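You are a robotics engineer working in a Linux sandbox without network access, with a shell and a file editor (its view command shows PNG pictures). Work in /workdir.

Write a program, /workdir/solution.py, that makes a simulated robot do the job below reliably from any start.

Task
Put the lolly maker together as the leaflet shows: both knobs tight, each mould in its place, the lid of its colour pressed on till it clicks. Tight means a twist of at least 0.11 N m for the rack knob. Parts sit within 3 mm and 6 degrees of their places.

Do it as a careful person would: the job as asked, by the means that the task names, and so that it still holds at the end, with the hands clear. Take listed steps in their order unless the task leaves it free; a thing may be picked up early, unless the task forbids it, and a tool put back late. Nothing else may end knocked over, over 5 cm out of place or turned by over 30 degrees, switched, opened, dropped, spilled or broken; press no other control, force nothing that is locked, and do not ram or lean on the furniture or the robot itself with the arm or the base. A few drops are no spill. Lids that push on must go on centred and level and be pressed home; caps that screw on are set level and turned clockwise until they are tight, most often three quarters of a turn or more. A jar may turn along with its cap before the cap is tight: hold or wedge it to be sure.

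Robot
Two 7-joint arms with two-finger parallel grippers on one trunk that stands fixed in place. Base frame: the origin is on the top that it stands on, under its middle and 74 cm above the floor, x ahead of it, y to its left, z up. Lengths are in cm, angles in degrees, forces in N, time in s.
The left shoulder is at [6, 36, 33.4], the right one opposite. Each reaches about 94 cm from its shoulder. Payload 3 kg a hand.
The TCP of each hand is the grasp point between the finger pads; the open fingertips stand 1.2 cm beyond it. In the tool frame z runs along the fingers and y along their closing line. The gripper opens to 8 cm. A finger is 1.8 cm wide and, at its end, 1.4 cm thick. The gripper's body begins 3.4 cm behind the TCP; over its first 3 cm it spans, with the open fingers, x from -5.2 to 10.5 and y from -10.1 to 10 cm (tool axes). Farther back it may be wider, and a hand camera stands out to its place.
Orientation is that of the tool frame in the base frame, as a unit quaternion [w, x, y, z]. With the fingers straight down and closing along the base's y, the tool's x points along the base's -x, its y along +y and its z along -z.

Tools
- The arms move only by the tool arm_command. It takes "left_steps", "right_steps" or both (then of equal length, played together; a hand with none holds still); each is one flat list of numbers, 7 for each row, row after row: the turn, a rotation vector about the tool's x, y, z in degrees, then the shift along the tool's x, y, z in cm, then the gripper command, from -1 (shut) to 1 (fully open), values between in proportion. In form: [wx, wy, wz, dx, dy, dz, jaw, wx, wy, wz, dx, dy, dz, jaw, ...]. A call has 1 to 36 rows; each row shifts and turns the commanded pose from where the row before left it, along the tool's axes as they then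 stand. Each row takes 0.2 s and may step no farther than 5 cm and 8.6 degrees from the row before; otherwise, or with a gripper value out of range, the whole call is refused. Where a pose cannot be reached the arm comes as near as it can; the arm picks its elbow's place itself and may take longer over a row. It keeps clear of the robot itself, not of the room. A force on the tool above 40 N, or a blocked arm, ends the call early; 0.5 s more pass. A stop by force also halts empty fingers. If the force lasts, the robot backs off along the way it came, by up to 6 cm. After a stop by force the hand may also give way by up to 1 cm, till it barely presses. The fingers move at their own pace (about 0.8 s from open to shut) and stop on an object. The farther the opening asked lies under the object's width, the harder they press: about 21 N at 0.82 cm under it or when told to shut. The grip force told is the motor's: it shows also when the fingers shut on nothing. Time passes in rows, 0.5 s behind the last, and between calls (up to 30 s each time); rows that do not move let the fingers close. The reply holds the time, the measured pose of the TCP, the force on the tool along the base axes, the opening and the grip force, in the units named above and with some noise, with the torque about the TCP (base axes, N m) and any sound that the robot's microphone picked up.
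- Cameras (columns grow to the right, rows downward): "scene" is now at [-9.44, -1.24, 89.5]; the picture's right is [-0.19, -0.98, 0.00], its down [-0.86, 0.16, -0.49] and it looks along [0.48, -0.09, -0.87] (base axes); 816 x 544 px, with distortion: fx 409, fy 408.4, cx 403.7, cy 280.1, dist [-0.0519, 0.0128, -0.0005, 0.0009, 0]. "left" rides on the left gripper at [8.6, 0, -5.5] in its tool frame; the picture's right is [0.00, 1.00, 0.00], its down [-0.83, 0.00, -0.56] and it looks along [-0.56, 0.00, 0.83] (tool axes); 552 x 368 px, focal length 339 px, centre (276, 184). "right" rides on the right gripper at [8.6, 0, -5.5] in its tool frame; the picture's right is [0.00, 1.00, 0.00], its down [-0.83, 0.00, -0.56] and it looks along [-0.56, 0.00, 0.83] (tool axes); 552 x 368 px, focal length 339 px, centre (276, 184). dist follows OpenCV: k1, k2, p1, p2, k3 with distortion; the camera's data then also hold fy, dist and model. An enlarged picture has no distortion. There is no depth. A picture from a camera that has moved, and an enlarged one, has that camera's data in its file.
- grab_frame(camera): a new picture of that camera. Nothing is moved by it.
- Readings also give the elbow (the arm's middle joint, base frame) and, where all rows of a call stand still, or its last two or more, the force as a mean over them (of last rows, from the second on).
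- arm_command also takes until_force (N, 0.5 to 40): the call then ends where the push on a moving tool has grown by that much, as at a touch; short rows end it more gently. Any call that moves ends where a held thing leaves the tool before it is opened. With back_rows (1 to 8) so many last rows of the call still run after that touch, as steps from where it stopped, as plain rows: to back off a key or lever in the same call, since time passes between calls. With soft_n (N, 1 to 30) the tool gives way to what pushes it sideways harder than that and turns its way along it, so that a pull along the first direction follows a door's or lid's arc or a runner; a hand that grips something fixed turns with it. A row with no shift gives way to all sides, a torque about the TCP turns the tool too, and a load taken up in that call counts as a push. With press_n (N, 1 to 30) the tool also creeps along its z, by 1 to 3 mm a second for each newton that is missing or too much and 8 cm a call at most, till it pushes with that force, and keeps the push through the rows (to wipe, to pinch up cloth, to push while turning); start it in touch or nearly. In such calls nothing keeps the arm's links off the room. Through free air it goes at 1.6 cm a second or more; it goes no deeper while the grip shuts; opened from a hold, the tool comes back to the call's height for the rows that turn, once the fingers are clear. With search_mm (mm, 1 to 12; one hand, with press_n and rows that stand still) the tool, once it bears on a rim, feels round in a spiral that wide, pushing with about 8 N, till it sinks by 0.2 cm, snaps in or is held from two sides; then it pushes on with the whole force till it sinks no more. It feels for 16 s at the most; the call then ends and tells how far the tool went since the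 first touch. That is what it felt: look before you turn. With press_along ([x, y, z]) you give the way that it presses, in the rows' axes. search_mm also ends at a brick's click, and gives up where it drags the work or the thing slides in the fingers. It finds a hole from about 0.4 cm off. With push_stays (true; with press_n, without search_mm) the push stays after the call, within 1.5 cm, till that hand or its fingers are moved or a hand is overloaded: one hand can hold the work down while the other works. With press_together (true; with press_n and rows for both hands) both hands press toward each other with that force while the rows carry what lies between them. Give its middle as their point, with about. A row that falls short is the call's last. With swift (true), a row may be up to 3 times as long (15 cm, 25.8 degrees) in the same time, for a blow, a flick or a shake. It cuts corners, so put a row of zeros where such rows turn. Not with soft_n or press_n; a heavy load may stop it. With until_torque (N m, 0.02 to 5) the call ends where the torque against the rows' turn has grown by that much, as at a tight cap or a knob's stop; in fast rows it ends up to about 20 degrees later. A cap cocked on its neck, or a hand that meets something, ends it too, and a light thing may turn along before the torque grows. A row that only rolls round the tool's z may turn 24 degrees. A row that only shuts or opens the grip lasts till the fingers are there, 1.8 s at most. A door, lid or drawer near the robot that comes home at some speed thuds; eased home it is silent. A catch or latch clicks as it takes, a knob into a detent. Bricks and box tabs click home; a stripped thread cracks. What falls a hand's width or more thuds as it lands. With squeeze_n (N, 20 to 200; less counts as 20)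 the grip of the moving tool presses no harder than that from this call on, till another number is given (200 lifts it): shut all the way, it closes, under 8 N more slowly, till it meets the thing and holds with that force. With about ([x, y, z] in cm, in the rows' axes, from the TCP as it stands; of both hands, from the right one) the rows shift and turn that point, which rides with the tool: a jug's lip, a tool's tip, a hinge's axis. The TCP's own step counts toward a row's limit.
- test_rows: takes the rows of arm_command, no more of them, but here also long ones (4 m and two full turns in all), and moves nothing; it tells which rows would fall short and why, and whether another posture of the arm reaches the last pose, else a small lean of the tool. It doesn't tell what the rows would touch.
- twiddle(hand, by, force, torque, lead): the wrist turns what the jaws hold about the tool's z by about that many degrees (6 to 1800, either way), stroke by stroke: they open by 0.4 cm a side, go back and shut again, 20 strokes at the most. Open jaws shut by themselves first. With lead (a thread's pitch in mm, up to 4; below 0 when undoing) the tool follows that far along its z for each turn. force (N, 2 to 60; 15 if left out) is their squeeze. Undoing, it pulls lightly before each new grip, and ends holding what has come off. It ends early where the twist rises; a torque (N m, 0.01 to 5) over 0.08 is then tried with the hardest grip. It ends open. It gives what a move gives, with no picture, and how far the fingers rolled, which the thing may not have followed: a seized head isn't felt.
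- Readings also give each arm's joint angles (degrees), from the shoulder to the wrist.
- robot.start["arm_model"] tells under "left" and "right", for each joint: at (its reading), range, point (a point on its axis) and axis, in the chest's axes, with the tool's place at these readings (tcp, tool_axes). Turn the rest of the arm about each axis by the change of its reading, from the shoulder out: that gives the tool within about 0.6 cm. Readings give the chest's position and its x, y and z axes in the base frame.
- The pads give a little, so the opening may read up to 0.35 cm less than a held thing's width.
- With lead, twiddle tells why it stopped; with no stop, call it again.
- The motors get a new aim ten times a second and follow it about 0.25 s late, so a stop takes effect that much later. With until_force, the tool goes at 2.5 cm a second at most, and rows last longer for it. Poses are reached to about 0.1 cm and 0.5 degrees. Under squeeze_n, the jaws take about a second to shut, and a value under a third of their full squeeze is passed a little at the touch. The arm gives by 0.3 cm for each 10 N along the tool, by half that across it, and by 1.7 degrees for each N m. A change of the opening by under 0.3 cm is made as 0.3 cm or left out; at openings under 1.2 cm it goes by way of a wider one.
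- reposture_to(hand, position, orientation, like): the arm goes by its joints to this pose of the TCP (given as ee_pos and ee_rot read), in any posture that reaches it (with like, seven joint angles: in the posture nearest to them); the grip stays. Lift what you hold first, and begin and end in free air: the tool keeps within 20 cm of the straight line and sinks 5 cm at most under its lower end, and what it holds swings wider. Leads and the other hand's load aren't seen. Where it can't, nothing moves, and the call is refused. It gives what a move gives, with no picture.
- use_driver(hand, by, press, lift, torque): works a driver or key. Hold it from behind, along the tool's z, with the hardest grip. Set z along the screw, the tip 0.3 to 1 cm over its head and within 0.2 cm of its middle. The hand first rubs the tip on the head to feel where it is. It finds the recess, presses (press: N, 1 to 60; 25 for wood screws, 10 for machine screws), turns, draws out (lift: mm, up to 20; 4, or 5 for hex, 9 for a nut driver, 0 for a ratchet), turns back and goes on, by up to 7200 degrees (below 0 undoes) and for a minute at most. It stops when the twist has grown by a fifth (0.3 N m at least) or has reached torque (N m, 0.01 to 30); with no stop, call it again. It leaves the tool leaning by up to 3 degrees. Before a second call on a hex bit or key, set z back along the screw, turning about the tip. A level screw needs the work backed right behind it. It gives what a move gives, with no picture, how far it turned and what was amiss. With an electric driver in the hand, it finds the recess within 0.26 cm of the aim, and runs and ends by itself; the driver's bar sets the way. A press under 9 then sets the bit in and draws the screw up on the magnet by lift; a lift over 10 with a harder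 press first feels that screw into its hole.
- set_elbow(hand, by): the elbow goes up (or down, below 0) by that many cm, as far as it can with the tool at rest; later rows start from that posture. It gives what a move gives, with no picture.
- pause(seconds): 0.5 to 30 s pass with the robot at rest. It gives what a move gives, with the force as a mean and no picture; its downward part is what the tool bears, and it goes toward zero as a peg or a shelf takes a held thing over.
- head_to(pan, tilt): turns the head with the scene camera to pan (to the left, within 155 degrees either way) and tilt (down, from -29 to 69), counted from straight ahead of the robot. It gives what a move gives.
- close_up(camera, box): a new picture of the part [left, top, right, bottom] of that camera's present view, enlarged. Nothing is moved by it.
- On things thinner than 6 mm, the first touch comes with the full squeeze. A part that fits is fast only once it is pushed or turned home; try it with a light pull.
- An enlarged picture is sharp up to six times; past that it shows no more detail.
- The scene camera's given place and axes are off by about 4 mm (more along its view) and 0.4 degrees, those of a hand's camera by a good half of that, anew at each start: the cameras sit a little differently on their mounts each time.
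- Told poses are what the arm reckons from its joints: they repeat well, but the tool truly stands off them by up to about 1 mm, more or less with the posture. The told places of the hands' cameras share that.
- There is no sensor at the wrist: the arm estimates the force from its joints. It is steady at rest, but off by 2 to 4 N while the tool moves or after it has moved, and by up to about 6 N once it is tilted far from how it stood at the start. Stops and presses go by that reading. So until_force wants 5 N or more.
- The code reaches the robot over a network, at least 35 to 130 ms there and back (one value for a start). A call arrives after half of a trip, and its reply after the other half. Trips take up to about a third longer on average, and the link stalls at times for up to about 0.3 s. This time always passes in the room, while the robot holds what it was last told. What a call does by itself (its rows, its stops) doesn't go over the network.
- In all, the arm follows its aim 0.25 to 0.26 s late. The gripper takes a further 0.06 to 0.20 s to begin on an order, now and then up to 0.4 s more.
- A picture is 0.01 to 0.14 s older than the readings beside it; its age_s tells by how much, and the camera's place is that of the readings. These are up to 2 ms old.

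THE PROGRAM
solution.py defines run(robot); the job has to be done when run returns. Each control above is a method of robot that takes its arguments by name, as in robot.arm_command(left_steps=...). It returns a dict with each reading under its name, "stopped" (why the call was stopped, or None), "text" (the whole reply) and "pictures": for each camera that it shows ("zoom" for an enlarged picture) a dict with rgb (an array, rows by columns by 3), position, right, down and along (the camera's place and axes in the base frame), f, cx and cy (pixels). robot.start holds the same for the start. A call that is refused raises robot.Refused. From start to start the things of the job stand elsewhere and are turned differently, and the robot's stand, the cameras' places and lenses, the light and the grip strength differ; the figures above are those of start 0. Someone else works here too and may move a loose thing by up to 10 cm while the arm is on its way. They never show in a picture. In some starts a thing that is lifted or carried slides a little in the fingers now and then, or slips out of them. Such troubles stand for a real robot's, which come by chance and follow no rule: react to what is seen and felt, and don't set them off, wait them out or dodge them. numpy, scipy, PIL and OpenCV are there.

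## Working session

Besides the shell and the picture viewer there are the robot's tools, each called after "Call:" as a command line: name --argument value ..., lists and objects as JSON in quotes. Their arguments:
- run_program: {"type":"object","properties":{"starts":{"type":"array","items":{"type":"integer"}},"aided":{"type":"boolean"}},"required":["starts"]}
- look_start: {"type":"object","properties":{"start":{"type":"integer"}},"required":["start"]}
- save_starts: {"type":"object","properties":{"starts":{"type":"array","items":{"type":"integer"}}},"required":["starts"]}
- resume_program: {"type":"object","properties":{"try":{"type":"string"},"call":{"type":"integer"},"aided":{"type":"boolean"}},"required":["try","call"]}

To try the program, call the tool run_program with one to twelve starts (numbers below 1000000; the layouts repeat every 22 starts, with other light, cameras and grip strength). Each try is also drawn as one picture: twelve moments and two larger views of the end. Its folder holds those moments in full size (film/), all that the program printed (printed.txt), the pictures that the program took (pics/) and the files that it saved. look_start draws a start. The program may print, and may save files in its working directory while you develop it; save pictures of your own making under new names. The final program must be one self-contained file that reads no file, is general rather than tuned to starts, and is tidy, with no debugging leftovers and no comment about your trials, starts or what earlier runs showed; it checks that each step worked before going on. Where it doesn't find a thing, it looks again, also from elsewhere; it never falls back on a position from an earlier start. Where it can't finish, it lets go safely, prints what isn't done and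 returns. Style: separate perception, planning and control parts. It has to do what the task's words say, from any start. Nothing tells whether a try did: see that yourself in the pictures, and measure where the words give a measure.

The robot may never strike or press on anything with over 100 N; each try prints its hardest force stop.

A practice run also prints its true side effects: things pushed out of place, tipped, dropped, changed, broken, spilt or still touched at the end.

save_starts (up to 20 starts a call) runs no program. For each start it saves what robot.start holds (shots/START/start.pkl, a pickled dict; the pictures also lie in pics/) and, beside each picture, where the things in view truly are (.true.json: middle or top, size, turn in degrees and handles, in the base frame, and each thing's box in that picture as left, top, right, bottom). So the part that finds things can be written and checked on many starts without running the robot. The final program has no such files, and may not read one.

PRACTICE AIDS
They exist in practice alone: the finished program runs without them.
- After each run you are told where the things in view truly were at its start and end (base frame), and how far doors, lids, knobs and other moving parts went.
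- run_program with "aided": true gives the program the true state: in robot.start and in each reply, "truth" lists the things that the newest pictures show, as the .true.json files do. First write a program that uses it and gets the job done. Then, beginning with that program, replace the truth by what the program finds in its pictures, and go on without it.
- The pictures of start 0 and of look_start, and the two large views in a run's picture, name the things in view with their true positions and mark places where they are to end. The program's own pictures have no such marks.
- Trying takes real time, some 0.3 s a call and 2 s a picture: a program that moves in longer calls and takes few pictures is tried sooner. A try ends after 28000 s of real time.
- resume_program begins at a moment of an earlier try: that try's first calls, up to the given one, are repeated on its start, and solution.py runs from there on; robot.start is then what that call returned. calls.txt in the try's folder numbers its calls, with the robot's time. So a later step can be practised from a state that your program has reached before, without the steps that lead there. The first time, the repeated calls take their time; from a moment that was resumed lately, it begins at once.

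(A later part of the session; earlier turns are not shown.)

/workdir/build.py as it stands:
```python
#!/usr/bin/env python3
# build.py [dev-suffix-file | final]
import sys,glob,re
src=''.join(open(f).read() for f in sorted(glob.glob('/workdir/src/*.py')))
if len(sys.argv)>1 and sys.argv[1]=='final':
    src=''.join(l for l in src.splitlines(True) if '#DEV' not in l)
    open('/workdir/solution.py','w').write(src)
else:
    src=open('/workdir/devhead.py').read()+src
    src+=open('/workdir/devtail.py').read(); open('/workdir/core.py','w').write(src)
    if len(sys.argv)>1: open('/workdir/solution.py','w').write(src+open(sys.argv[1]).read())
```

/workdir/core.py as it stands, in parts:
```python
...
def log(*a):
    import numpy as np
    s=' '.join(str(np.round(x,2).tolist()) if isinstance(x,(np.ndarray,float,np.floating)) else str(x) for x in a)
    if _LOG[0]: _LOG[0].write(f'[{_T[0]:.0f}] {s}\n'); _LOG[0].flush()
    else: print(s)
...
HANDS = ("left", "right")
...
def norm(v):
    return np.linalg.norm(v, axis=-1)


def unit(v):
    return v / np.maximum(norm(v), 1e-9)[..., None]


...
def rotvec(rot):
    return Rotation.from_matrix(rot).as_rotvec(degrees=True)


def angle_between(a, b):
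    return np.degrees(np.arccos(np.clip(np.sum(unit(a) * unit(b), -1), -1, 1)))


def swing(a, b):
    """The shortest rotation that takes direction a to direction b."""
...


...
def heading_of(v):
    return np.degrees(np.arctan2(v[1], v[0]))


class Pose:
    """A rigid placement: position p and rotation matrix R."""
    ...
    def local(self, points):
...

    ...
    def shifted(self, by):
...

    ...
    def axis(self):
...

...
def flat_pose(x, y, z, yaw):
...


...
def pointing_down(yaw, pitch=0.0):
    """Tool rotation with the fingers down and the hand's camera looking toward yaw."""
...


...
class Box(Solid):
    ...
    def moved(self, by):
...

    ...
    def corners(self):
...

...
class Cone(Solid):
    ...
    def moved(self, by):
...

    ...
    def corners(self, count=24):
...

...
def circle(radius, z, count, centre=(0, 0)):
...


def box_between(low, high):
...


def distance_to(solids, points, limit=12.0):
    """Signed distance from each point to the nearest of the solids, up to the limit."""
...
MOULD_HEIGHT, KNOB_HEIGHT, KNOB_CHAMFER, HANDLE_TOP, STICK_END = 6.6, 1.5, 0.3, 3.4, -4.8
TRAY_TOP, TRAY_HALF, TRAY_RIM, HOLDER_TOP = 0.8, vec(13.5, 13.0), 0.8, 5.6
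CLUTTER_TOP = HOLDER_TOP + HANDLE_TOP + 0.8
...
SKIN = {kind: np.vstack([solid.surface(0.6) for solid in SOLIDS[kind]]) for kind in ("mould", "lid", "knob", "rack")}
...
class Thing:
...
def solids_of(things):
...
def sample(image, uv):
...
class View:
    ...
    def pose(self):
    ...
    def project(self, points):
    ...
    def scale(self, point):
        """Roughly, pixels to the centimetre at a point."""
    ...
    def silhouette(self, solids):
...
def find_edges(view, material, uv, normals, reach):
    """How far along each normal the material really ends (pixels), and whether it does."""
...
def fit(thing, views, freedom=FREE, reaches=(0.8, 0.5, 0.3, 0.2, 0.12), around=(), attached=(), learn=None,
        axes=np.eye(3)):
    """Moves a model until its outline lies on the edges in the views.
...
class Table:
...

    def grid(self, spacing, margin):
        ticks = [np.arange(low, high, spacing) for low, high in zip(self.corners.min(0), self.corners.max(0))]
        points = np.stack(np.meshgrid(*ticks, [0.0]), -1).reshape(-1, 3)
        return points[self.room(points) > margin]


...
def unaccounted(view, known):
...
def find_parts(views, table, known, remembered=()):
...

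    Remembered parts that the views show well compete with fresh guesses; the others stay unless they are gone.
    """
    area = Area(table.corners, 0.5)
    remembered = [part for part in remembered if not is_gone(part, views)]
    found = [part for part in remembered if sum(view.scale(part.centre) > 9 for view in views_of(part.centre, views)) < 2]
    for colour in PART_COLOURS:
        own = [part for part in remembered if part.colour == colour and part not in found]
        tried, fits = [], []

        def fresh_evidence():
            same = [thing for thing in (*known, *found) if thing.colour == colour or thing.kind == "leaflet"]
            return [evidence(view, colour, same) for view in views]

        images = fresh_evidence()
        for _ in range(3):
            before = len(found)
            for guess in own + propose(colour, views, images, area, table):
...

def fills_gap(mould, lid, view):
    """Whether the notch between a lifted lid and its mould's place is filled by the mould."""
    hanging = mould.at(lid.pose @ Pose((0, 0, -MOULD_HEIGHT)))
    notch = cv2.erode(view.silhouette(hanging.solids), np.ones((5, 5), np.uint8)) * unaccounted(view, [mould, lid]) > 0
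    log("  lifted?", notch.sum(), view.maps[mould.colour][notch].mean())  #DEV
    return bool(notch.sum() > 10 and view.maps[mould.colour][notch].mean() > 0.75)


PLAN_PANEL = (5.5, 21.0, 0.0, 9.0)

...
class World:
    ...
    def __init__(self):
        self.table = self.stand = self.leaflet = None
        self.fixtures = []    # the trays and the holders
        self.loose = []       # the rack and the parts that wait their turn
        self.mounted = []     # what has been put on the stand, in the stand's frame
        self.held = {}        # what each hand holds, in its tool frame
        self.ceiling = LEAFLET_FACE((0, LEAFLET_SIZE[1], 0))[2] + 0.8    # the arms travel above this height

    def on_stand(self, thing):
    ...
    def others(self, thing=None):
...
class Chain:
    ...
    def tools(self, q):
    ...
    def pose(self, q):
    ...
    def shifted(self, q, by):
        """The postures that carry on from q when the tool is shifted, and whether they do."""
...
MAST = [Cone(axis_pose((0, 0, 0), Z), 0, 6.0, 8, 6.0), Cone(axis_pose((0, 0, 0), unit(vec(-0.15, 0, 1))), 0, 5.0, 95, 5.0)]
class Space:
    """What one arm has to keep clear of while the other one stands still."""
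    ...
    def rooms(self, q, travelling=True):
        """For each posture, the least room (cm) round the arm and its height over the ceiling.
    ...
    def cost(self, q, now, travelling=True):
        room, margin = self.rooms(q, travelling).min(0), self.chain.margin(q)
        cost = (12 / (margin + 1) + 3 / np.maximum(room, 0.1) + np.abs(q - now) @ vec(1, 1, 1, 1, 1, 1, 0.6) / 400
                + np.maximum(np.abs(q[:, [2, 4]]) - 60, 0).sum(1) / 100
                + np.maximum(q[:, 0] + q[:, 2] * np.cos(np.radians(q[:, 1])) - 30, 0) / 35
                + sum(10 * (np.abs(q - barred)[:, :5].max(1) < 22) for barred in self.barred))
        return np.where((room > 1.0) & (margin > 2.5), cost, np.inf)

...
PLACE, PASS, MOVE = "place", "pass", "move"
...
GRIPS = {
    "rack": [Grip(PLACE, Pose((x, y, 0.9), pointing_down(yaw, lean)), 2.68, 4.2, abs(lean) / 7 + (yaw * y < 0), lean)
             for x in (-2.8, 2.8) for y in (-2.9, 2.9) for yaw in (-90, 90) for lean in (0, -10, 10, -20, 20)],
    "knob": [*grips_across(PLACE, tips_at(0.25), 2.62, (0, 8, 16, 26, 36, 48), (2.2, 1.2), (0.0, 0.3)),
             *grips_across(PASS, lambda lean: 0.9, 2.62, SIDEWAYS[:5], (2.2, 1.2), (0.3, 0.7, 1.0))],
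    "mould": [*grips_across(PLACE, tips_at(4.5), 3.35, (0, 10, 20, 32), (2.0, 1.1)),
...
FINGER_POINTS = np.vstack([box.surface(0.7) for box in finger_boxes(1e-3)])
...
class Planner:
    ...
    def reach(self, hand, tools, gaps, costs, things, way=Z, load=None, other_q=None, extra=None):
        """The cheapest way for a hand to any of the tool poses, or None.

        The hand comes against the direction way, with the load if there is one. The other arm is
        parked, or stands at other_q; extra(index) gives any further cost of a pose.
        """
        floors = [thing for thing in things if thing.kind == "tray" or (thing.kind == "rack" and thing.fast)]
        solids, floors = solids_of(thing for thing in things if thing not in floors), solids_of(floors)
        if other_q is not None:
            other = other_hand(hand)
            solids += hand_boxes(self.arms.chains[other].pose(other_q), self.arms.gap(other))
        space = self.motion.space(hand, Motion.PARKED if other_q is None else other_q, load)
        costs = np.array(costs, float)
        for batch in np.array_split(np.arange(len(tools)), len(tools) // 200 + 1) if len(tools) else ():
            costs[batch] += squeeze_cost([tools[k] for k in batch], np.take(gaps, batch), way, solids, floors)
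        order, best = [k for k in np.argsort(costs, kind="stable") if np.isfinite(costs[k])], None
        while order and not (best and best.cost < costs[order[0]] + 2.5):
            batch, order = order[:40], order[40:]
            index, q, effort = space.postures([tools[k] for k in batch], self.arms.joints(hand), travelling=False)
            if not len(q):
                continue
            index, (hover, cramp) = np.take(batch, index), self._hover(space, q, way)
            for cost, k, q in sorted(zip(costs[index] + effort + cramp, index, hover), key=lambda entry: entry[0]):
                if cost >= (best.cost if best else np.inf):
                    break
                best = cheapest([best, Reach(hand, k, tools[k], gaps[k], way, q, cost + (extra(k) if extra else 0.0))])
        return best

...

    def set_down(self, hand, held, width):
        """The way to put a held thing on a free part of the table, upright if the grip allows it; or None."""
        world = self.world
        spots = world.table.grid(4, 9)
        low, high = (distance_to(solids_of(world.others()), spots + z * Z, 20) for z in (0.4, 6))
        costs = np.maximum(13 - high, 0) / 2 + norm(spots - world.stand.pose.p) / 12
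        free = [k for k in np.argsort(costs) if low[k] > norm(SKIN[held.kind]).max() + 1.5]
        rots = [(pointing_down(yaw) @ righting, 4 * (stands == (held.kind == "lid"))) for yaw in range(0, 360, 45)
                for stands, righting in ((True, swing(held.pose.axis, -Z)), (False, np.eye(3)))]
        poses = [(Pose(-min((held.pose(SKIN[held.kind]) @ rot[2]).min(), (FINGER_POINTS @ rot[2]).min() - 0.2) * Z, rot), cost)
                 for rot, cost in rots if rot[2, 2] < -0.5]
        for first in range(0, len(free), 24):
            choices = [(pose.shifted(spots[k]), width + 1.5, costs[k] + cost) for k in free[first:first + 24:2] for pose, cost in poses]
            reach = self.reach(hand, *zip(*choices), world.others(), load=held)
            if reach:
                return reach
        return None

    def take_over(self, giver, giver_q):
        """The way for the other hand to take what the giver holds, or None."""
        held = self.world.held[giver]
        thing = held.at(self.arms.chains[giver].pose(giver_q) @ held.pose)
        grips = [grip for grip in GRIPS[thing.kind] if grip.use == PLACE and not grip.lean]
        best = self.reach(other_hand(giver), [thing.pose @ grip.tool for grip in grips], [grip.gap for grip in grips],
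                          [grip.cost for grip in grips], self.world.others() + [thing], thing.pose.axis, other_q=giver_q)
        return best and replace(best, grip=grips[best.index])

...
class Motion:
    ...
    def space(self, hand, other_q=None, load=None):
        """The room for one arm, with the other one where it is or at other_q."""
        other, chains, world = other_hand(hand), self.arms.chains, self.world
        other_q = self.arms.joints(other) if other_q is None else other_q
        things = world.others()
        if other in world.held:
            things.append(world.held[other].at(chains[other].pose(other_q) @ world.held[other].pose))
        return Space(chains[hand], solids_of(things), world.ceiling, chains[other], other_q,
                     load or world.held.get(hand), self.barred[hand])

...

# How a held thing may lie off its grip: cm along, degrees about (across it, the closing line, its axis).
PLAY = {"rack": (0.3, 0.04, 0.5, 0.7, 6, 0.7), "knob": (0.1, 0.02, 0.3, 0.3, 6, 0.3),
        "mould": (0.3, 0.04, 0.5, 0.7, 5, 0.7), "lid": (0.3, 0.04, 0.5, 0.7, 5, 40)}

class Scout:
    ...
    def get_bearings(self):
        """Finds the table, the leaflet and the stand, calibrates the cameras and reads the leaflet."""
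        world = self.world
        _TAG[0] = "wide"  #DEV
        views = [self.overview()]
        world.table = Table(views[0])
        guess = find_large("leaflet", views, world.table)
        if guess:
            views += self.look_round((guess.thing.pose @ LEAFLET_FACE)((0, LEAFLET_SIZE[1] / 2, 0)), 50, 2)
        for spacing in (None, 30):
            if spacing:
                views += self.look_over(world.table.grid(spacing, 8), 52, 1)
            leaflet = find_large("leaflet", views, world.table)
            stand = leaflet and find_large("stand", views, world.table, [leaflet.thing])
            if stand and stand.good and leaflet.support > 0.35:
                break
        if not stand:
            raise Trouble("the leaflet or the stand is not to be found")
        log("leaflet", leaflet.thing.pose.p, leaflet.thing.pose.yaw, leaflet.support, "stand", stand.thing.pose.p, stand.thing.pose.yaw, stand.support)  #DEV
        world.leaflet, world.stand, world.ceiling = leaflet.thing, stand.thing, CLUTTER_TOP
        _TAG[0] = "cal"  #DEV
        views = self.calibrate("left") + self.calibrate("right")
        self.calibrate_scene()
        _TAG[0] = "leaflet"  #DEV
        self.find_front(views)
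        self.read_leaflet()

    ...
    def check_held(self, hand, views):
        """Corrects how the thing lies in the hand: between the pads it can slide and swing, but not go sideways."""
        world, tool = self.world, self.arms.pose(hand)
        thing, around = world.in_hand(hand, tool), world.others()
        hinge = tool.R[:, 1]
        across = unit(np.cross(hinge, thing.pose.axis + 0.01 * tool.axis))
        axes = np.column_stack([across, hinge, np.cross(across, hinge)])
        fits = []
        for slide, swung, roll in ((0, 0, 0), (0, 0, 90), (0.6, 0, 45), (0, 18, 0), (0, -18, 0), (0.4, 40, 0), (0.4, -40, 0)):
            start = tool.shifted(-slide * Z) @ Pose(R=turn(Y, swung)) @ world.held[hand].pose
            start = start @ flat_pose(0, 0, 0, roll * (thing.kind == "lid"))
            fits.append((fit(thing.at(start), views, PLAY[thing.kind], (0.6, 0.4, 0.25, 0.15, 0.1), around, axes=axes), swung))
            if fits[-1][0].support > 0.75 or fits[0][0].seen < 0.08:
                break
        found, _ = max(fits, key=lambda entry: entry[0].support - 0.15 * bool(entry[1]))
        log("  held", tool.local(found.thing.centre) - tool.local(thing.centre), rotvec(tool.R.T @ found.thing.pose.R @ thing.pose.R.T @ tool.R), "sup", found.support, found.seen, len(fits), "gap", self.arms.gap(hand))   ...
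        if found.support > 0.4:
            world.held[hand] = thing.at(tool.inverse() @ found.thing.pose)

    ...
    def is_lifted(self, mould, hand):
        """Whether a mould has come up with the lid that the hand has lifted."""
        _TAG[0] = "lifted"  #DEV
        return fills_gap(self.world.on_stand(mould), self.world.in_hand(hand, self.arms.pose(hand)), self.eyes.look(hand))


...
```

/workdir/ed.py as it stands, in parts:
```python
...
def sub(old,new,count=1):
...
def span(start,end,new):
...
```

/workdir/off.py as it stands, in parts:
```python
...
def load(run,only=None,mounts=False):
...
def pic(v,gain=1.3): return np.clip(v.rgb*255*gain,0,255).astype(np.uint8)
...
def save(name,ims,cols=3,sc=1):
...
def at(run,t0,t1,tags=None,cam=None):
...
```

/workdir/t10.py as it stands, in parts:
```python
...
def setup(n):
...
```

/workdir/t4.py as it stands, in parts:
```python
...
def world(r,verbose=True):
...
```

View /workdir/v/a.png

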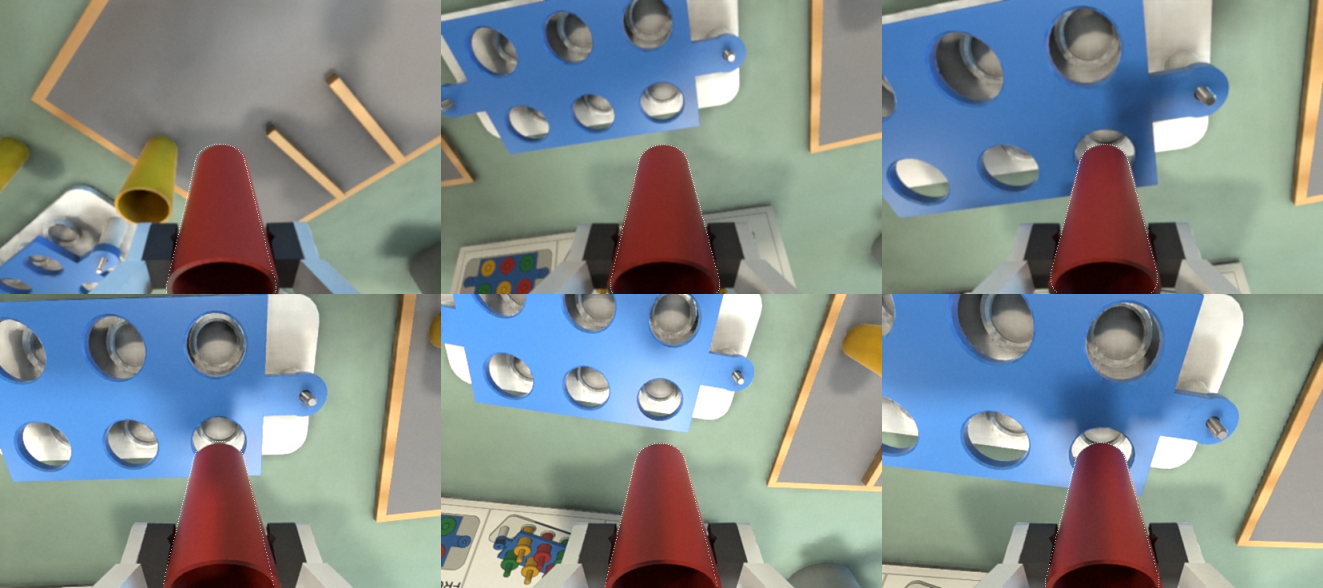

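```bash
cd /workdir && ./build.py && cat > t16.py <<'E'
from off import *
import sys,collections
def one(v,hand,held,mode):
    tool=v.world.tools[hand]; thing=held.at(tool@held.pose); hinge=tool.R[:,1]
    if mode=='free':
        across=unit(np.cross(hinge,thing.pose.axis+.01*tool.axis)); axes=np.column_stack([across,hinge,np.cross(across,hinge)]); fr=PLAY[thing.kind]
    else:
        s=thing.centre-v.pose.p; s=unit(s-hinge*(s@hinge)); axes=np.column_stack([np.cross(hinge,s),hinge,s]); fr=(.3,.04,.01,.7,5,.7) if thing.kind!='lid' else (.3,.04,.01,.7,5,.7)
    f=fit(thing,[v],fr,(.6,.4,.25,.15,.1),v.world.others(),axes=axes)
    return (*(tool.local(f.thing.centre)-tool.local(thing.centre))[[0,2]],rotvec(tool.R.T@f.thing.pose.R@thing.pose.R.T@tool.R)[1],f.support,f.seen)
R=collections.defaultdict(list)
for run in sys.argv[1:]:
    V=at(run,0,1e9,('held','aim','pass'),('left','right')); first={}
    for v in V:
        h=v.camera.name
        if h not in v.world.held: continue
        held=v.world.held[h]; key=(h,held.kind,held.colour)
        if v.tag=='held' or first.get('key')!=key or v.t-first['t']>40: first=dict(key=key,held=held,t=v.t,n=0,src=v.tag)
        first['n']+=1
        if first['src']!='held' and v.tag=='pass': continue
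        if v.tag=='pass': continue
        R[held.kind,first['src'],abs(angle_between(first['held'].pose.axis,-Z))<50].append((*one(v,h,first['held'],'free'),*one(v,h,first['held'],'lock')))
for k,r in sorted(R.items()):
    r=np.array(r); print(k,len(r)); print('  med',np.median(r,0)); print('  mad',1.48*np.median(np.abs(r-np.median(r,0)),0)); print('  p5 ',np.percentile(r,5,0)); print('  p95',np.percentile(r,95,0))
E
time python t16.py runs/024_start{46,48,51,65} runs/026_start{74,76,78,81}
```

```text
('knob', 'held', np.True_) 25
  med [ 0.   -0.02 -0.55  1.    0.43 -0.01 -0.01 -0.51  1.    0.39]
  mad [0.02 0.08 0.81 0.   0.07 0.04 0.06 0.71 0.   0.12]
  p5  [-0.08 -0.14 -2.08  0.1   0.08 -0.09 -0.12 -1.82  0.1   0.08]
  p95 [0.05 0.14 0.43 1.   0.48 0.08 0.11 0.02 1.   0.48]
('lid', 'aim', np.True_) 52
  med [ 0.02 -0.03  0.14  1.    0.15 -0.   -0.    0.21  0.99  0.15]
  mad [0.05 0.07 0.46 0.   0.11 0.03 0.03 0.48 0.01 0.11]
  p5  [-0.06 -0.18 -0.57  0.78  0.06 -0.08 -0.09 -0.64  0.66  0.06]
  p95 [0.12 0.04 1.01 1.   0.49 0.05 0.05 1.47 1.   0.5 ]
('lid', 'held', np.False_) 19
  med [0.   0.   0.   0.72 0.67 0.   0.   0.   0.72 0.66]
  mad [0.   0.   0.12 0.42 0.19 0.02 0.02 0.09 0.41 0.2 ]
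  p5  [-0.09 -0.15 -0.09  0.    0.   -0.09 -0.08 -0.06  0.    0.  ]
  p95 [0.05 0.01 1.28 1.   0.79 0.02 0.02 1.74 1.   0.8 ]
('lid', 'held', np.True_) 98
  med [-0.01 -0.03  0.17  0.96  0.47 -0.02 -0.02  0.29  0.88  0.48]
  mad [0.08 0.08 0.65 0.06 0.03 0.04 0.04 0.87 0.18 0.03]
  p5  [-0.2  -0.13 -0.74  0.66  0.07 -0.09 -0.09 -1.47  0.44  0.07]
  p95 [0.1  0.13 2.   1.   0.5  0.05 0.05 2.61 1.   0.5 ]
('mould', 'aim', np.True_) 6
  med [-0.14  0.19 -1.5   0.99  0.51 -0.03 -0.04 -0.51  0.97  0.49]
  mad [0.15 0.18 1.82 0.01 0.02 0.03 0.04 1.75 0.04 0.02]
  p5  [-0.33  0.01 -3.07  0.92  0.5  -0.11 -0.12 -1.8   0.88  0.48]
  p95 [-0.02  0.37  1.17  1.    0.53 -0.01 -0.01  2.31  1.    0.51]
('mould', 'held', np.False_) 3
  med [-0.01 -0.03  0.57  1.    0.13  0.02  0.03  0.95  1.    0.12]
  mad [0.16 0.12 0.77 0.   0.01 0.05 0.04 0.5  0.   0.  ]
  p5  [-0.11 -0.14 -1.96  0.96  0.12 -0.04 -0.08  0.34  0.82  0.12]
  p95 [0.12 0.04 1.03 1.   0.41 0.04 0.05 1.25 1.   0.47]
('mould', 'held', np.True_) 147
  med [ 0.01  0.   -2.01  1.    0.51  0.01  0.01 -1.91  1.    0.51]
  mad [0.1  0.15 0.71 0.   0.02 0.06 0.06 0.94 0.   0.02]
  p5  [-0.14 -0.22 -3.39  0.83  0.42 -0.07 -0.08 -3.3   0.81  0.43]
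  p95 [ 0.15  0.28 -0.41  1.    0.53  0.1   0.11  0.16  1.    0.54]
('rack', 'held', np.True_) 24
  med [ 0.07 -0.06  0.41  0.95  0.27 -0.01 -0.01  0.05  0.84  0.27]
  mad [0.06 0.04 0.24 0.03 0.01 0.03 0.02 0.46 0.12 0.01]
  p5  [-0.04 -0.12  0.13  0.89  0.26 -0.04 -0.04 -0.79  0.72  0.26]
  p95 [ 0.13 -0.01  0.7   0.98  0.28  0.03  0.02  0.43  0.96  0.28]
real	0m26.957s
user	0m22.920s
sys	0m1.462s
```

```bash
cd /workdir && python - <<'E'
from ed import *
sub('''"mould": (0.3, 0.04, 0.5, 0.7, 5, 0.7), "lid"''','''"mould": (0.012, 0.04, 0.5, 0.7, 5, 0.7), "lid"''')
sub('''# How a held thing may lie off its grip: cm along, degrees about (across it, the closing line, its axis).
''','''# How far one view may show a held thing off its grip: cm along, degrees about (across it, the closing line, its axis).
# A mould's outline says little about its distance, so it is only let slide along its axis.
''')
sub('''        fits = []
        for slide, swung, roll in''','''        fits, play = [], np.maximum(PLAY[thing.kind], (0.3 * (len(views) > 1), 0, 0, 0, 0, 0))
        for slide, swung, roll in''')
sub('''fit(thing.at(start), views, PLAY[thing.kind], (0.6''','''fit(thing.at(start), views, play, (0.6''')
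E
./build.py; python t16.py runs/024_start{46,48,51,65} runs/026_start{74,76,78,81} | grep -A4 mould
cat > _t.py <<'E'
from off import *
ims=[]
for run,ts,lab in (('74',(593,645,695),1),('76',(797,847),1),('78',(633,),1),('81',(577,),1),('74',(906,),0),('76',(1023,),0),('78',(814,978),0),('79',(551,),0),('81',(747,),0)):
    for t in ts:
        v=at('runs/026_start'+run,t-2,t+2,('lifted',))[0]; lid=v.world.inhand[0]
        mould=min((v.world.on_stand(m) for m in v.world.mounted if m.kind=='mould'),key=lambda m:norm(m.pose.p[:2]-lid.pose.p[:2]))
        hanging=mould.at(lid.pose@Pose((0,0,-MOULD_HEIGHT))); out=[]
        for e,d in ((5,5),(3,3),(1,1),(3,1),(1,3)):
            notch=cv2.erode(v.silhouette(hanging.solids),np.ones((e,e),np.uint8))*v.open*(1-cv2.dilate(v.silhouette(solids_of([mould,lid])),np.ones((d,d),np.uint8)))>0
            out.append(f'{notch.sum():4d} {v.maps[mould.colour][notch].mean():.2f}')
        print(run,t,lab,mould.colour,out)
        im=pic(v); im2=im.copy(); im2[notch]=255; ims.append(np.hstack([im[130:,100:276],im2[130:,276:452]]))
save('v/a.png',ims,5,0.6)
E
python _t.py 2>&1 | grep -v Warn
```

```text
('mould', 'aim', np.True_) 6
  med [-0.   -0.01 -1.03  0.97  0.49 -0.03 -0.04 -0.51  0.97  0.49]
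  mad [0.   0.05 1.06 0.04 0.01 0.03 0.04 1.75 0.04 0.02]
  p5  [-0.   -0.1  -2.02  0.84  0.49 -0.11 -0.12 -1.8   0.88  0.48]
  p95 [-0.    0.03  0.1   1.    0.51 -0.01 -0.01  2.31  1.    0.51]
('mould', 'held', np.False_) 3
  med [ 0.04 -0.01  0.79  1.    0.13  0.02  0.03  0.95  1.    0.12]
  mad [0.1  0.   0.45 0.   0.01 0.05 0.04 0.5  0.   0.  ]
  p5  [-0.12 -0.01 -0.6   0.88  0.12 -0.04 -0.08  0.34  0.82  0.12]
  p95 [0.1  0.   1.07 1.   0.45 0.04 0.05 1.25 1.   0.47]
('mould', 'held', np.True_) 147
  med [ 0.    0.   -1.73  1.    0.5   0.01  0.01 -1.91  1.    0.51]
  mad [0.   0.11 0.89 0.   0.02 0.06 0.06 0.94 0.   0.02]
  p5  [-0.04 -0.17 -3.36  0.82  0.45 -0.07 -0.08 -3.3   0.81  0.43]
  p95 [0.02 0.22 0.32 1.   0.54 0.1  0.11 0.16 1.   0.54]
74 593 1 red ['  12 1.00', '  51 0.92', ' 132 0.79', '  96 0.91', '  80 0.77']
74 645 1 red ['   2 0.84', '  29 0.66', ' 100 0.56', '  68 0.76', '  53 0.41']
74 695 1 red ['   1 0.61', '  35 0.65', ' 109 0.57', '  75 0.76', '  59 0.42']
76 797 1 red ['   7 0.31', '  50 0.41', ' 135 0.44', '  98 0.53', '  77 0.34']
76 847 1 red ['  29 0.85', '  90 0.72', ' 190 0.67', ' 146 0.78', ' 123 0.59']
78 633 1 red ['  61 0.95', ' 151 0.85', ' 286 0.76', ' 232 0.88', ' 193 0.72']
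81 577 1 red ['  12 1.00', '  59 0.73', ' 152 0.64', ' 111 0.72', '  92 0.63']
74 906 0 green ['  19 0.04', '  75 0.17', ' 176 0.26', ' 133 0.29', ' 109 0.15']
76 1023 0 green ['  40 0.00', ' 117 0.03', ' 235 0.06', ' 188 0.07', ' 157 0.03']
78 814 0 green ['  87 0.00', ' 195 0.00', ' 344 0.09', ' 286 0.09', ' 242 0.00']
78 978 0 yellow ['  38 0.00', ' 109 0.06', ' 227 0.24', ' 178 0.27', ' 149 0.05']
79 551 0 red ['  77 0.00', ' 174 0.03', ' 315 0.11', ' 258 0.12', ' 221 0.03']
81 747 0 green ['  52 0.00', ' 139 0.01', ' 268 0.17', ' 216 0.19', ' 180 0.01']
```

View /workdir/v/a.png

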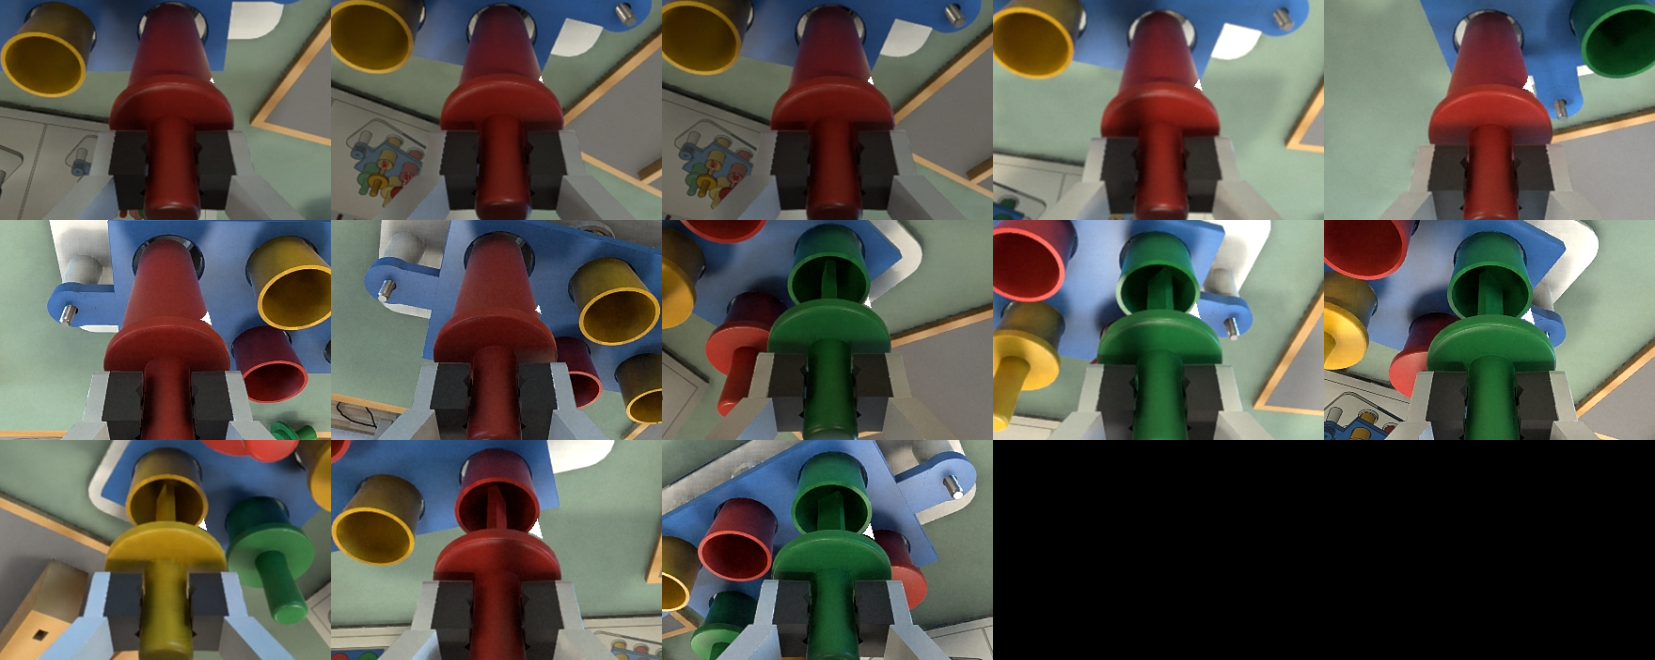

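```bash
cd /workdir && python - <<'E'
from ed import *
span('def fills_gap(','PLAN_PANEL = ','''def shows_mouth(mould, lid, view):
    """Whether the bright rim and dark inside of a mould show at its place, under a lid that is held over it."""
    rim = view.project(mould.pose(circle(1.55, MOULD_HEIGHT, 60)))
    inward = unit(rim.mean(0) - rim)
    free = sample(unaccounted(view, [lid]), rim[None])[0] > 0
    found = find_edges(view, "bright", rim[free], inward[free], 0.25 * view.scale(mould.centre))[1]
    log("  mouth?", free.sum(), found.mean())  #DEV
    return bool(found.mean() > 0.5)


''')
sub('''        return fills_gap(self.world''','''        return not shows_mouth(self.world''')
E
./build.py; cat > _t.py <<'E'
from off import *
for run,ts,lab in (('74',(593,645,695),1),('76',(797,847),1),('78',(633,),1),('81',(577,),1),('74',(906,),0),('76',(1023,),0),('78',(814,978),0),('79',(551,),0),('81',(747,),0)):
    for t in ts:
        v=at('runs/026_start'+run,t-2,t+2,('lifted',))[0]; lid=v.world.inhand[0]
        mould=min((v.world.on_stand(m) for m in v.world.mounted if m.kind=='mould'),key=lambda m:norm(m.pose.p[:2]-lid.pose.p[:2]))
        print(lab,end=' '); shows_mouth(mould,lid,v)
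E
python _t.py 2>&1 | grep -v Warn
```

```text
1   mouth? 39 0.08
1   mouth? 38 0.08
1   mouth? 38 0.05
1   mouth? 40 0.2
1   mouth? 38 0.34
1   mouth? 43 0.16
1   mouth? 37 0.11
0   mouth? 37 1.0
0   mouth? 40 1.0
0   mouth? 42 1.0
0   mouth? 42 1.0
0   mouth? 44 1.0
0   mouth? 42 1.0
```

```bash
cd /workdir && python - <<'E'
from ed import *
sub("found.mean() > 0.5)","found.mean() > 0.65)")
E
python - <<'E'
import cv2,numpy as np
ims=[cv2.imread(f'/workdir/shots/{n}/pics/000_scene.png') for n in (1,6,12,19)]
ims=[cv2.resize(i,(816,544)) for i in ims]
cv2.imwrite('/workdir/v/a.png',np.vstack([np.hstack(ims[:2]),np.hstack(ims[2:])]))
E
cat t14.py
```

```text
from t10 import *
def restore(run,t0,t1,tags=None,k=-1):
    """planner in the state of a logged picture"""
    v=at(run,t0,t1,tags)[k]; n=int(run.split('start')[1])%22
    T,A,W,M,P=setup(n); w=v.world
    W.stand,W.leaflet,W.mounted,W.loose,W.fixtures,W.held=w.stand,w.leaflet,w.mounted,w.loose,w.fixtures,w.held
    for t in W.mounted: t.fast=True
    return v,A,W,M,P
```

View /workdir/v/a.png

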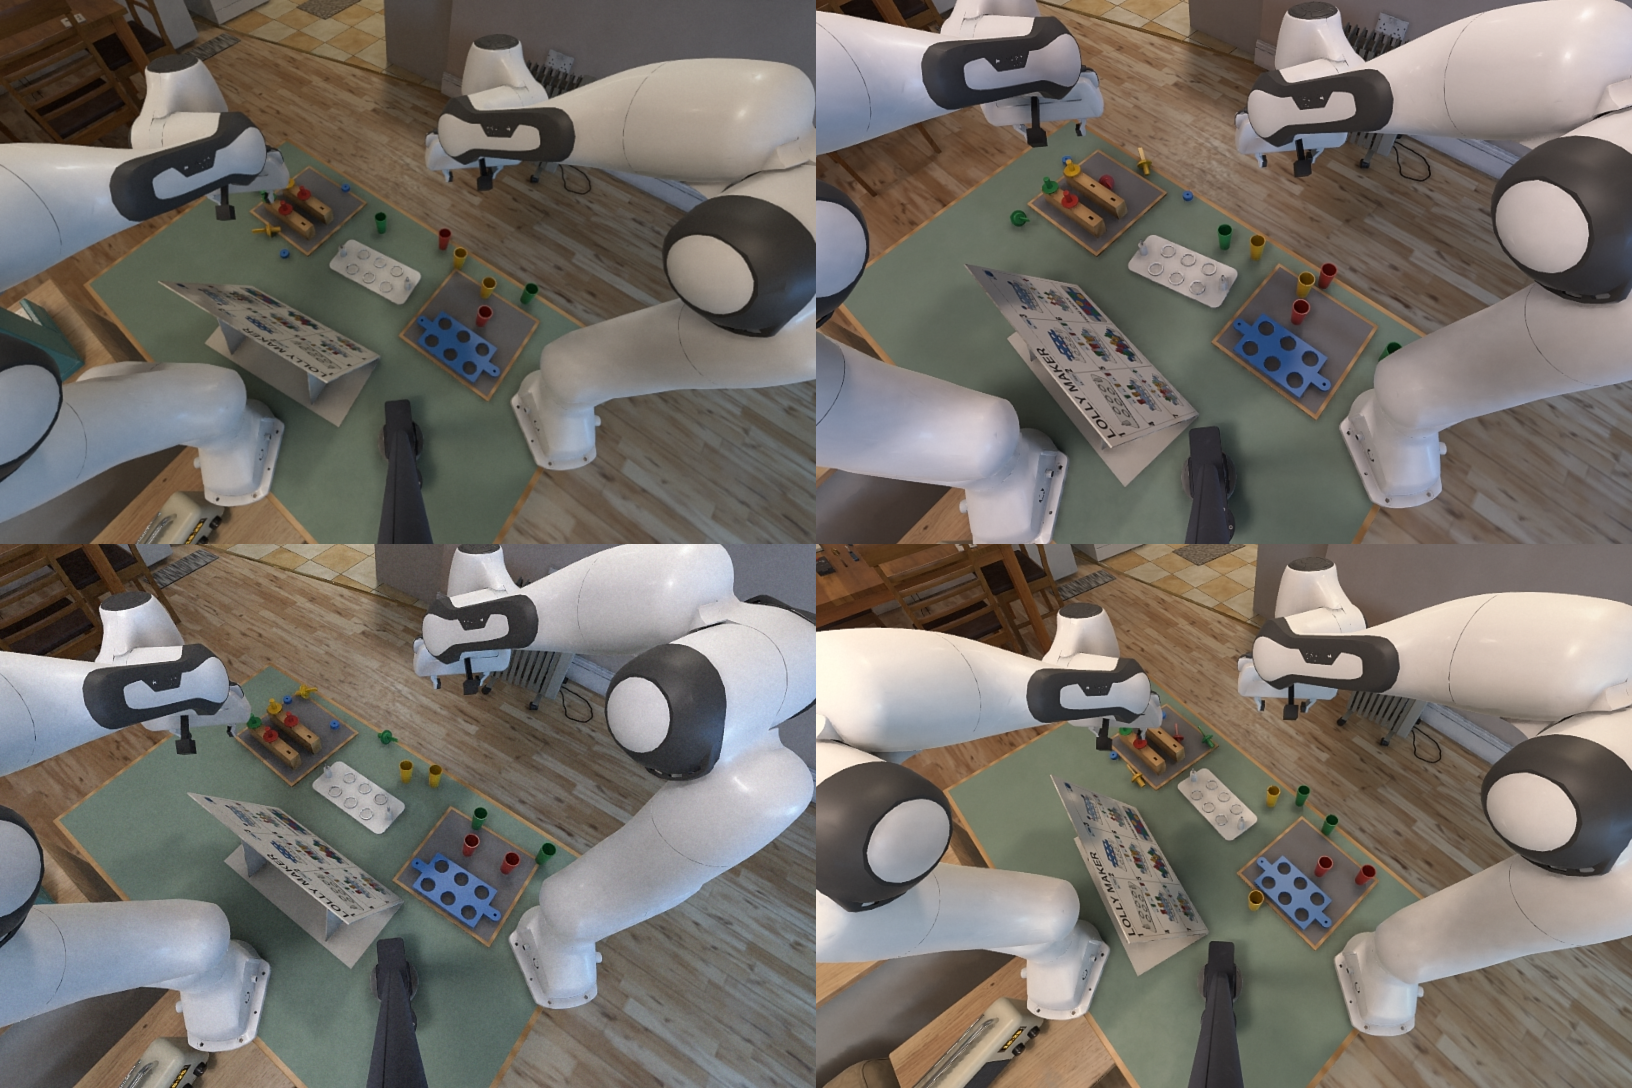

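```bash
cd /workdir && cat t10.py | head -40; python - <<'E'
import pickle,numpy as np
for n in range(22):
    T=pickle.load(open(f'/workdir/lay/{n}.pkl','rb'))
    if n==0: print(type(T), T if isinstance(T,dict) and False else [ (t[0] if isinstance(t,tuple) else type(t)) for t in T][:30])
E
```

```text
from off import *
import core,mock,sys
TB=Table(load('runs/021_start0',[0])[1][0])
def setup(n):
    T=mock.layout(n); S=mock.Sim(n,T); A=Arms(S); W=World(); W.table=TB; W.leaflet,W.stand=T[:2]; W.fixtures=T[2:5]; W.loose=T[6:]; W.ceiling=CLUTTER_TOP
    M=Motion(A,W); P=Planner(M)
    for h in HANDS: A.reply[h+'_joint angles']=M.PARKED
    return T,A,W,M,P
def why(n,xy,alone=False):
    T,A,W,M,P=setup(n); t=min(W.loose,key=lambda t:norm(t.centre[:2]-xy))
    if alone: W.loose=[t]
    F=axis_pose(t.pose.p,t.pose.axis); G=[g for g in GRIPS[t.kind] if (F.R@g.tool.axis)[2]<-.62]; tools=[F@g.tool for g in G]; th=W.others()
    c=squeeze_cost(tools,[g.gap for g in G],Z,solids_of(x for x in th if x.kind!='tray'),solids_of(x for x in th if x.kind=='tray')); ok=np.flatnonzero(np.isfinite(c))
    print(n,t,t.centre,'tilt',round(t.pose.tilt),'head',round(heading_of(t.pose.axis)),len(G),'free',len(ok),sorted({(G[k].lean,G[k].width) for k in ok}))
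    for h in HANDS if len(ok) else ():
        sp=M.space(h,M.PARKED); p,r=np.array([tools[k].p for k in ok]),np.array([tools[k].R for k in ok]); sd=sp.chain.seeds(p,r,M.PARKED); i=np.repeat(np.arange(len(ok)),sd.shape[1])
        q,s=sp.chain.solve(p[i],r[i],sd.reshape(-1,7)); q,i=q[s],i[s]
        if len(q):
            room,mar=sp.rooms(q,False)[0],sp.chain.margin(q); k=np.argmax(np.minimum(room*2,mar)); print('  ',h,'ik',len(q),'best',G[ok[i[k]]].lean,q[k].round(),'room',room[k].round(1),'margin',mar[k].round(1),'hover',P._hover(sp,q[k:k+1],Z)[1])
    r=P.pick(t); print('   pick',r and (r.hand,r.grip.use,r.grip.lean,r.grip.width,round(r.cost,1),r.way.round(1),r.q.round()))
<class 'list'> ['leaflet', 'stand', 'holders', 'tray', 'tray', 'rack', 'mould', 'mould', 'mould', 'mould', 'mould', 'mould', 'knob', 'knob', 'lid', 'lid', 'lid', 'lid', 'lid', 'lid']
```

```bash
cd /workdir && python - <<'E'
from ed import *
sub('''    def grid(self, spacing, margin):''','''    def beyond(self, way):
        """Boxes to keep out of past the edge that faces this way: low furniture may adjoin, with tall things on it."""
        k = (self.normals @ way[:2]).argmax()
        edge = flat_pose(*self.corners[k], 0, heading_of(self.normals[k]))
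        return [box_between((past, -150, 0), (past + 40, 150, height)).moved(edge) for past, height in ((2, 19), (9, 40))]

    def grid(self, spacing, margin):''')
sub('''        self.held = {}        # what each hand holds, in its tool frame
''','''        self.held = {}        # what each hand holds, in its tool frame
        self.backdrop = []    # the solids that stand for what is behind the table
''')
sub('''        world.leaflet, world.stand, world.ceiling = leaflet.thing, stand.thing, CLUTTER_TOP
''','''        world.leaflet, world.stand, world.ceiling = leaflet.thing, stand.thing, CLUTTER_TOP
        world.backdrop = world.table.beyond(world.leaflet.pose.R[:, 1])
''')
sub('''Space(chains[hand], solids_of(things), world.ceiling,''','''Space(chains[hand], solids_of(things) + world.backdrop, world.ceiling,''')
sub('''solids_of(thing for thing in things if thing not in floors), solids_of(floors)
''','''solids_of(thing for thing in things if thing not in floors), solids_of(floors)
        solids += self.world.backdrop
''')
sub('''                + np.maximum(np.abs(q[:, [2, 4]]) - 60, 0).sum(1) / 100
''','''                + np.maximum(np.abs(q[:, [2, 4]]) - 60, 0).sum(1) / 100
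                + np.maximum(np.abs(q[:, 2]) - 100, 0) / 15 + np.maximum(-35 - q[:, 1], 0) / 10
''')
span('    def set_down(self, hand, held, width):','    def take_over(','''    def free_spots(self, radius):
        """The spots on the table and the trays that leave room for a thing of this radius, and a cost for each."""
        world = self.world
        spots = world.table.grid(3, 8)
        trays = [thing for thing in world.fixtures if thing.kind == "tray"]
        inside = np.max([(TRAY_HALF - np.abs(tray.pose.local(spots)[:, :2])).min(1) for tray in trays]
                        + [np.full(len(spots), -99.0)], 0)
        spots[:, 2] = TRAY_TOP * (inside > 0)
        solids = solids_of(thing for thing in world.others() if thing not in trays) + MAST + world.backdrop
        low, high = (distance_to(solids, spots + z * Z, 20) for z in (0.5, 7))
        costs = (np.maximum(radius + 6 - low, 0) + np.maximum(13 - high, 0)) / 2
        costs += norm(spots - world.stand.pose.p) / 12 + np.maximum(30 - norm(spots), 0) / 3
        free = [k for k in np.argsort(costs) if low[k] > radius + 1.5 and abs(inside[k]) > radius + 1]
        return spots[free], costs[free]

    def set_down(self, hand, held, width):
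        """The way to put a held thing on a free spot, upright if the grip allows it; or None."""
        skin = held.pose(SKIN[held.kind]) - held.centre
        rots = [(pointing_down(yaw) @ righting, 4 * (stands == (held.kind == "lid"))) for yaw in range(0, 360, 45)
                for stands, righting in ((True, swing(held.pose.axis, -Z)), (False, np.eye(3)))]
        poses = []
        for rot, cost in rots:
            lowest = min((skin @ rot[2]).min(), ((FINGER_POINTS - held.centre) @ rot[2]).min() - 0.2)
            poses += [(Pose(-rot @ held.centre - lowest * Z, rot), cost)] * int(rot[2, 2] < -0.5)
        spots, costs = self.free_spots(norm(skin).max())
        for first in range(0, len(spots), 24):
            choices = [(pose.shifted(spots[k]), width + 1.5, costs[k] + cost)
                       for k in range(len(spots))[first:first + 24:2] for pose, cost in poses]
            reach = self.reach(hand, *zip(*choices), self.world.others(), load=held)
            if reach:
                return reach
        return None

''')
E
./build.py; sed -i 's/W.ceiling=CLUTTER_TOP/W.ceiling=CLUTTER_TOP; W.backdrop=TB.beyond(W.leaflet.pose.R[:,1])/' t10.py; cat > _t.py <<'E'
from t10 import *
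for n in range(22):
    T,A,W,M,P=setup(n); out=[]
    for kind in ('mould','lid','knob','rack'):
        g=GRIPS[kind][0] if kind=='rack' else [g for g in GRIPS[kind] if g.use==PLACE and not g.lean][0]
        t=Thing(kind,'red',g.holds)
        for h in HANDS:
            r=P.set_down(h,t,g.width); out.append(r and f'{r.tool.p[0]:.0f},{r.tool.p[1]:.0f}:{r.cost:.0f}')
    print(n,round(W.leaflet.pose.yaw),round(W.stand.pose.yaw),M.space('left').rooms(M.PARKED[None]).T[0].round(1),*out)
E
time python _t.py
```

```text
0 53 40 [ 5.4 26. ] 44,19:5 44,19:5 56,40:5 44,19:5 44,19:4 44,19:4 59,46:6 -23,-8:17
1 56 54 [ 5.4 25.9] 53,49:5 32,7:6 53,49:5 26,-11:8 29,-11:5 35,10:5 53,52:6 -18,-5:16
2 48 34 [ 5.4 25.9] 53,46:6 62,1:7 53,52:6 62,1:7 65,4:5 65,4:5 53,58:6 -23,-8:17
3 31 57 [ 5.5 26. ] 47,49:6 29,4:7 50,46:6 29,7:7 29,-14:6 29,7:6 50,58:6 -18,-5:15
4 39 36 [ 5.4 26. ] 53,37:4 47,-8:5 53,37:4 44,-11:6 47,-8:4 47,-8:4 54,49:5 -18,-5:15
5 44 45 [ 5.4 26. ] 53,40:5 29,-14:8 53,40:5 26,-14:9 53,40:6 35,-17:7 47,58:6 -18,-5:15
6 38 56 [ 5.4 25.9] 53,34:5 29,1:6 50,40:6 29,4:6 29,-11:5 32,7:5 54,55:6 -18,-5:16
7 49 45 [ 5.4 25.9] 53,40:5 62,4:6 53,40:5 26,-14:9 53,40:5 38,-20:6 50,58:6 -18,-5:15
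8 52 66 [ 5.5 25.9] 59,43:5 47,25:8 59,43:5 56,1:6 59,43:5 56,1:5 65,49:5 -18,-5:15
9 33 63 [ 5.4 25.9] 56,40:5 29,7:6 56,40:5 29,7:7 53,-2:5 53,-2:5 60,49:5 -18,-5:15
10 45 45 [ 5.4 26. ] 59,52:6 35,10:6 56,52:6 32,7:7 44,19:6 38,13:5 60,58:6 -23,-8:17
11 44 23 [ 5.4 26. ] 56,40:4 29,-14:6 56,40:4 29,-14:7 56,40:4 29,-14:6 59,43:5 -18,-5:15
12 46 45 [ 5.4 25.9] 59,40:5 59,-2:7 59,40:5 23,-11:12 59,40:5 29,-11:7 57,46:5 -23,-8:17
13 48 59 [ 5.4 26. ] 53,37:5 32,1:6 53,37:5 38,10:7 56,40:5 32,1:5 57,46:5 -23,-8:17
14 32 33 [ 5.4 26. ] 29,-11:5 29,-11:5 29,-11:5 29,-11:5 59,-2:4 59,-2:4 47,61:6 -18,-5:16
15 43 51 [ 5.4 26. ] 62,1:3 62,1:3 62,1:3 62,1:3 62,1:3 62,1:3 54,58:6 -18,-5:16
16 42 51 [ 5.4 25.9] 56,52:6 26,-11:7 56,52:6 26,-11:7 29,-11:5 29,-11:5 65,55:6 -23,-8:17
17 56 46 [ 5.4 26. ] 59,43:5 26,-14:9 62,1:5 62,1:5 62,1:4 62,1:4 62,49:6 -18,-5:15
18 42 44 [ 5.4 26. ] 59,-2:3 59,-2:3 59,-2:3 59,-2:3 59,-2:3 59,-2:3 60,52:5 -23,-8:17
19 33 42 [ 5.4 26. ] 53,43:6 35,10:6 32,7:6 32,7:6 41,13:5 32,7:5 57,52:5 -23,-8:18
20 32 61 [ 5.4 26. ] 53,40:5 62,4:5 53,40:5 62,4:5 59,7:4 59,7:5 60,46:5 -23,-8:17
21 29 35 [ 5.4 26. ] 50,49:5 41,-11:6 50,49:5 62,1:5 41,-11:5 41,-11:5 51,55:5 -18,-5:15
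real	2m28.032s
user	2m45.170s
sys	0m1.919s
```

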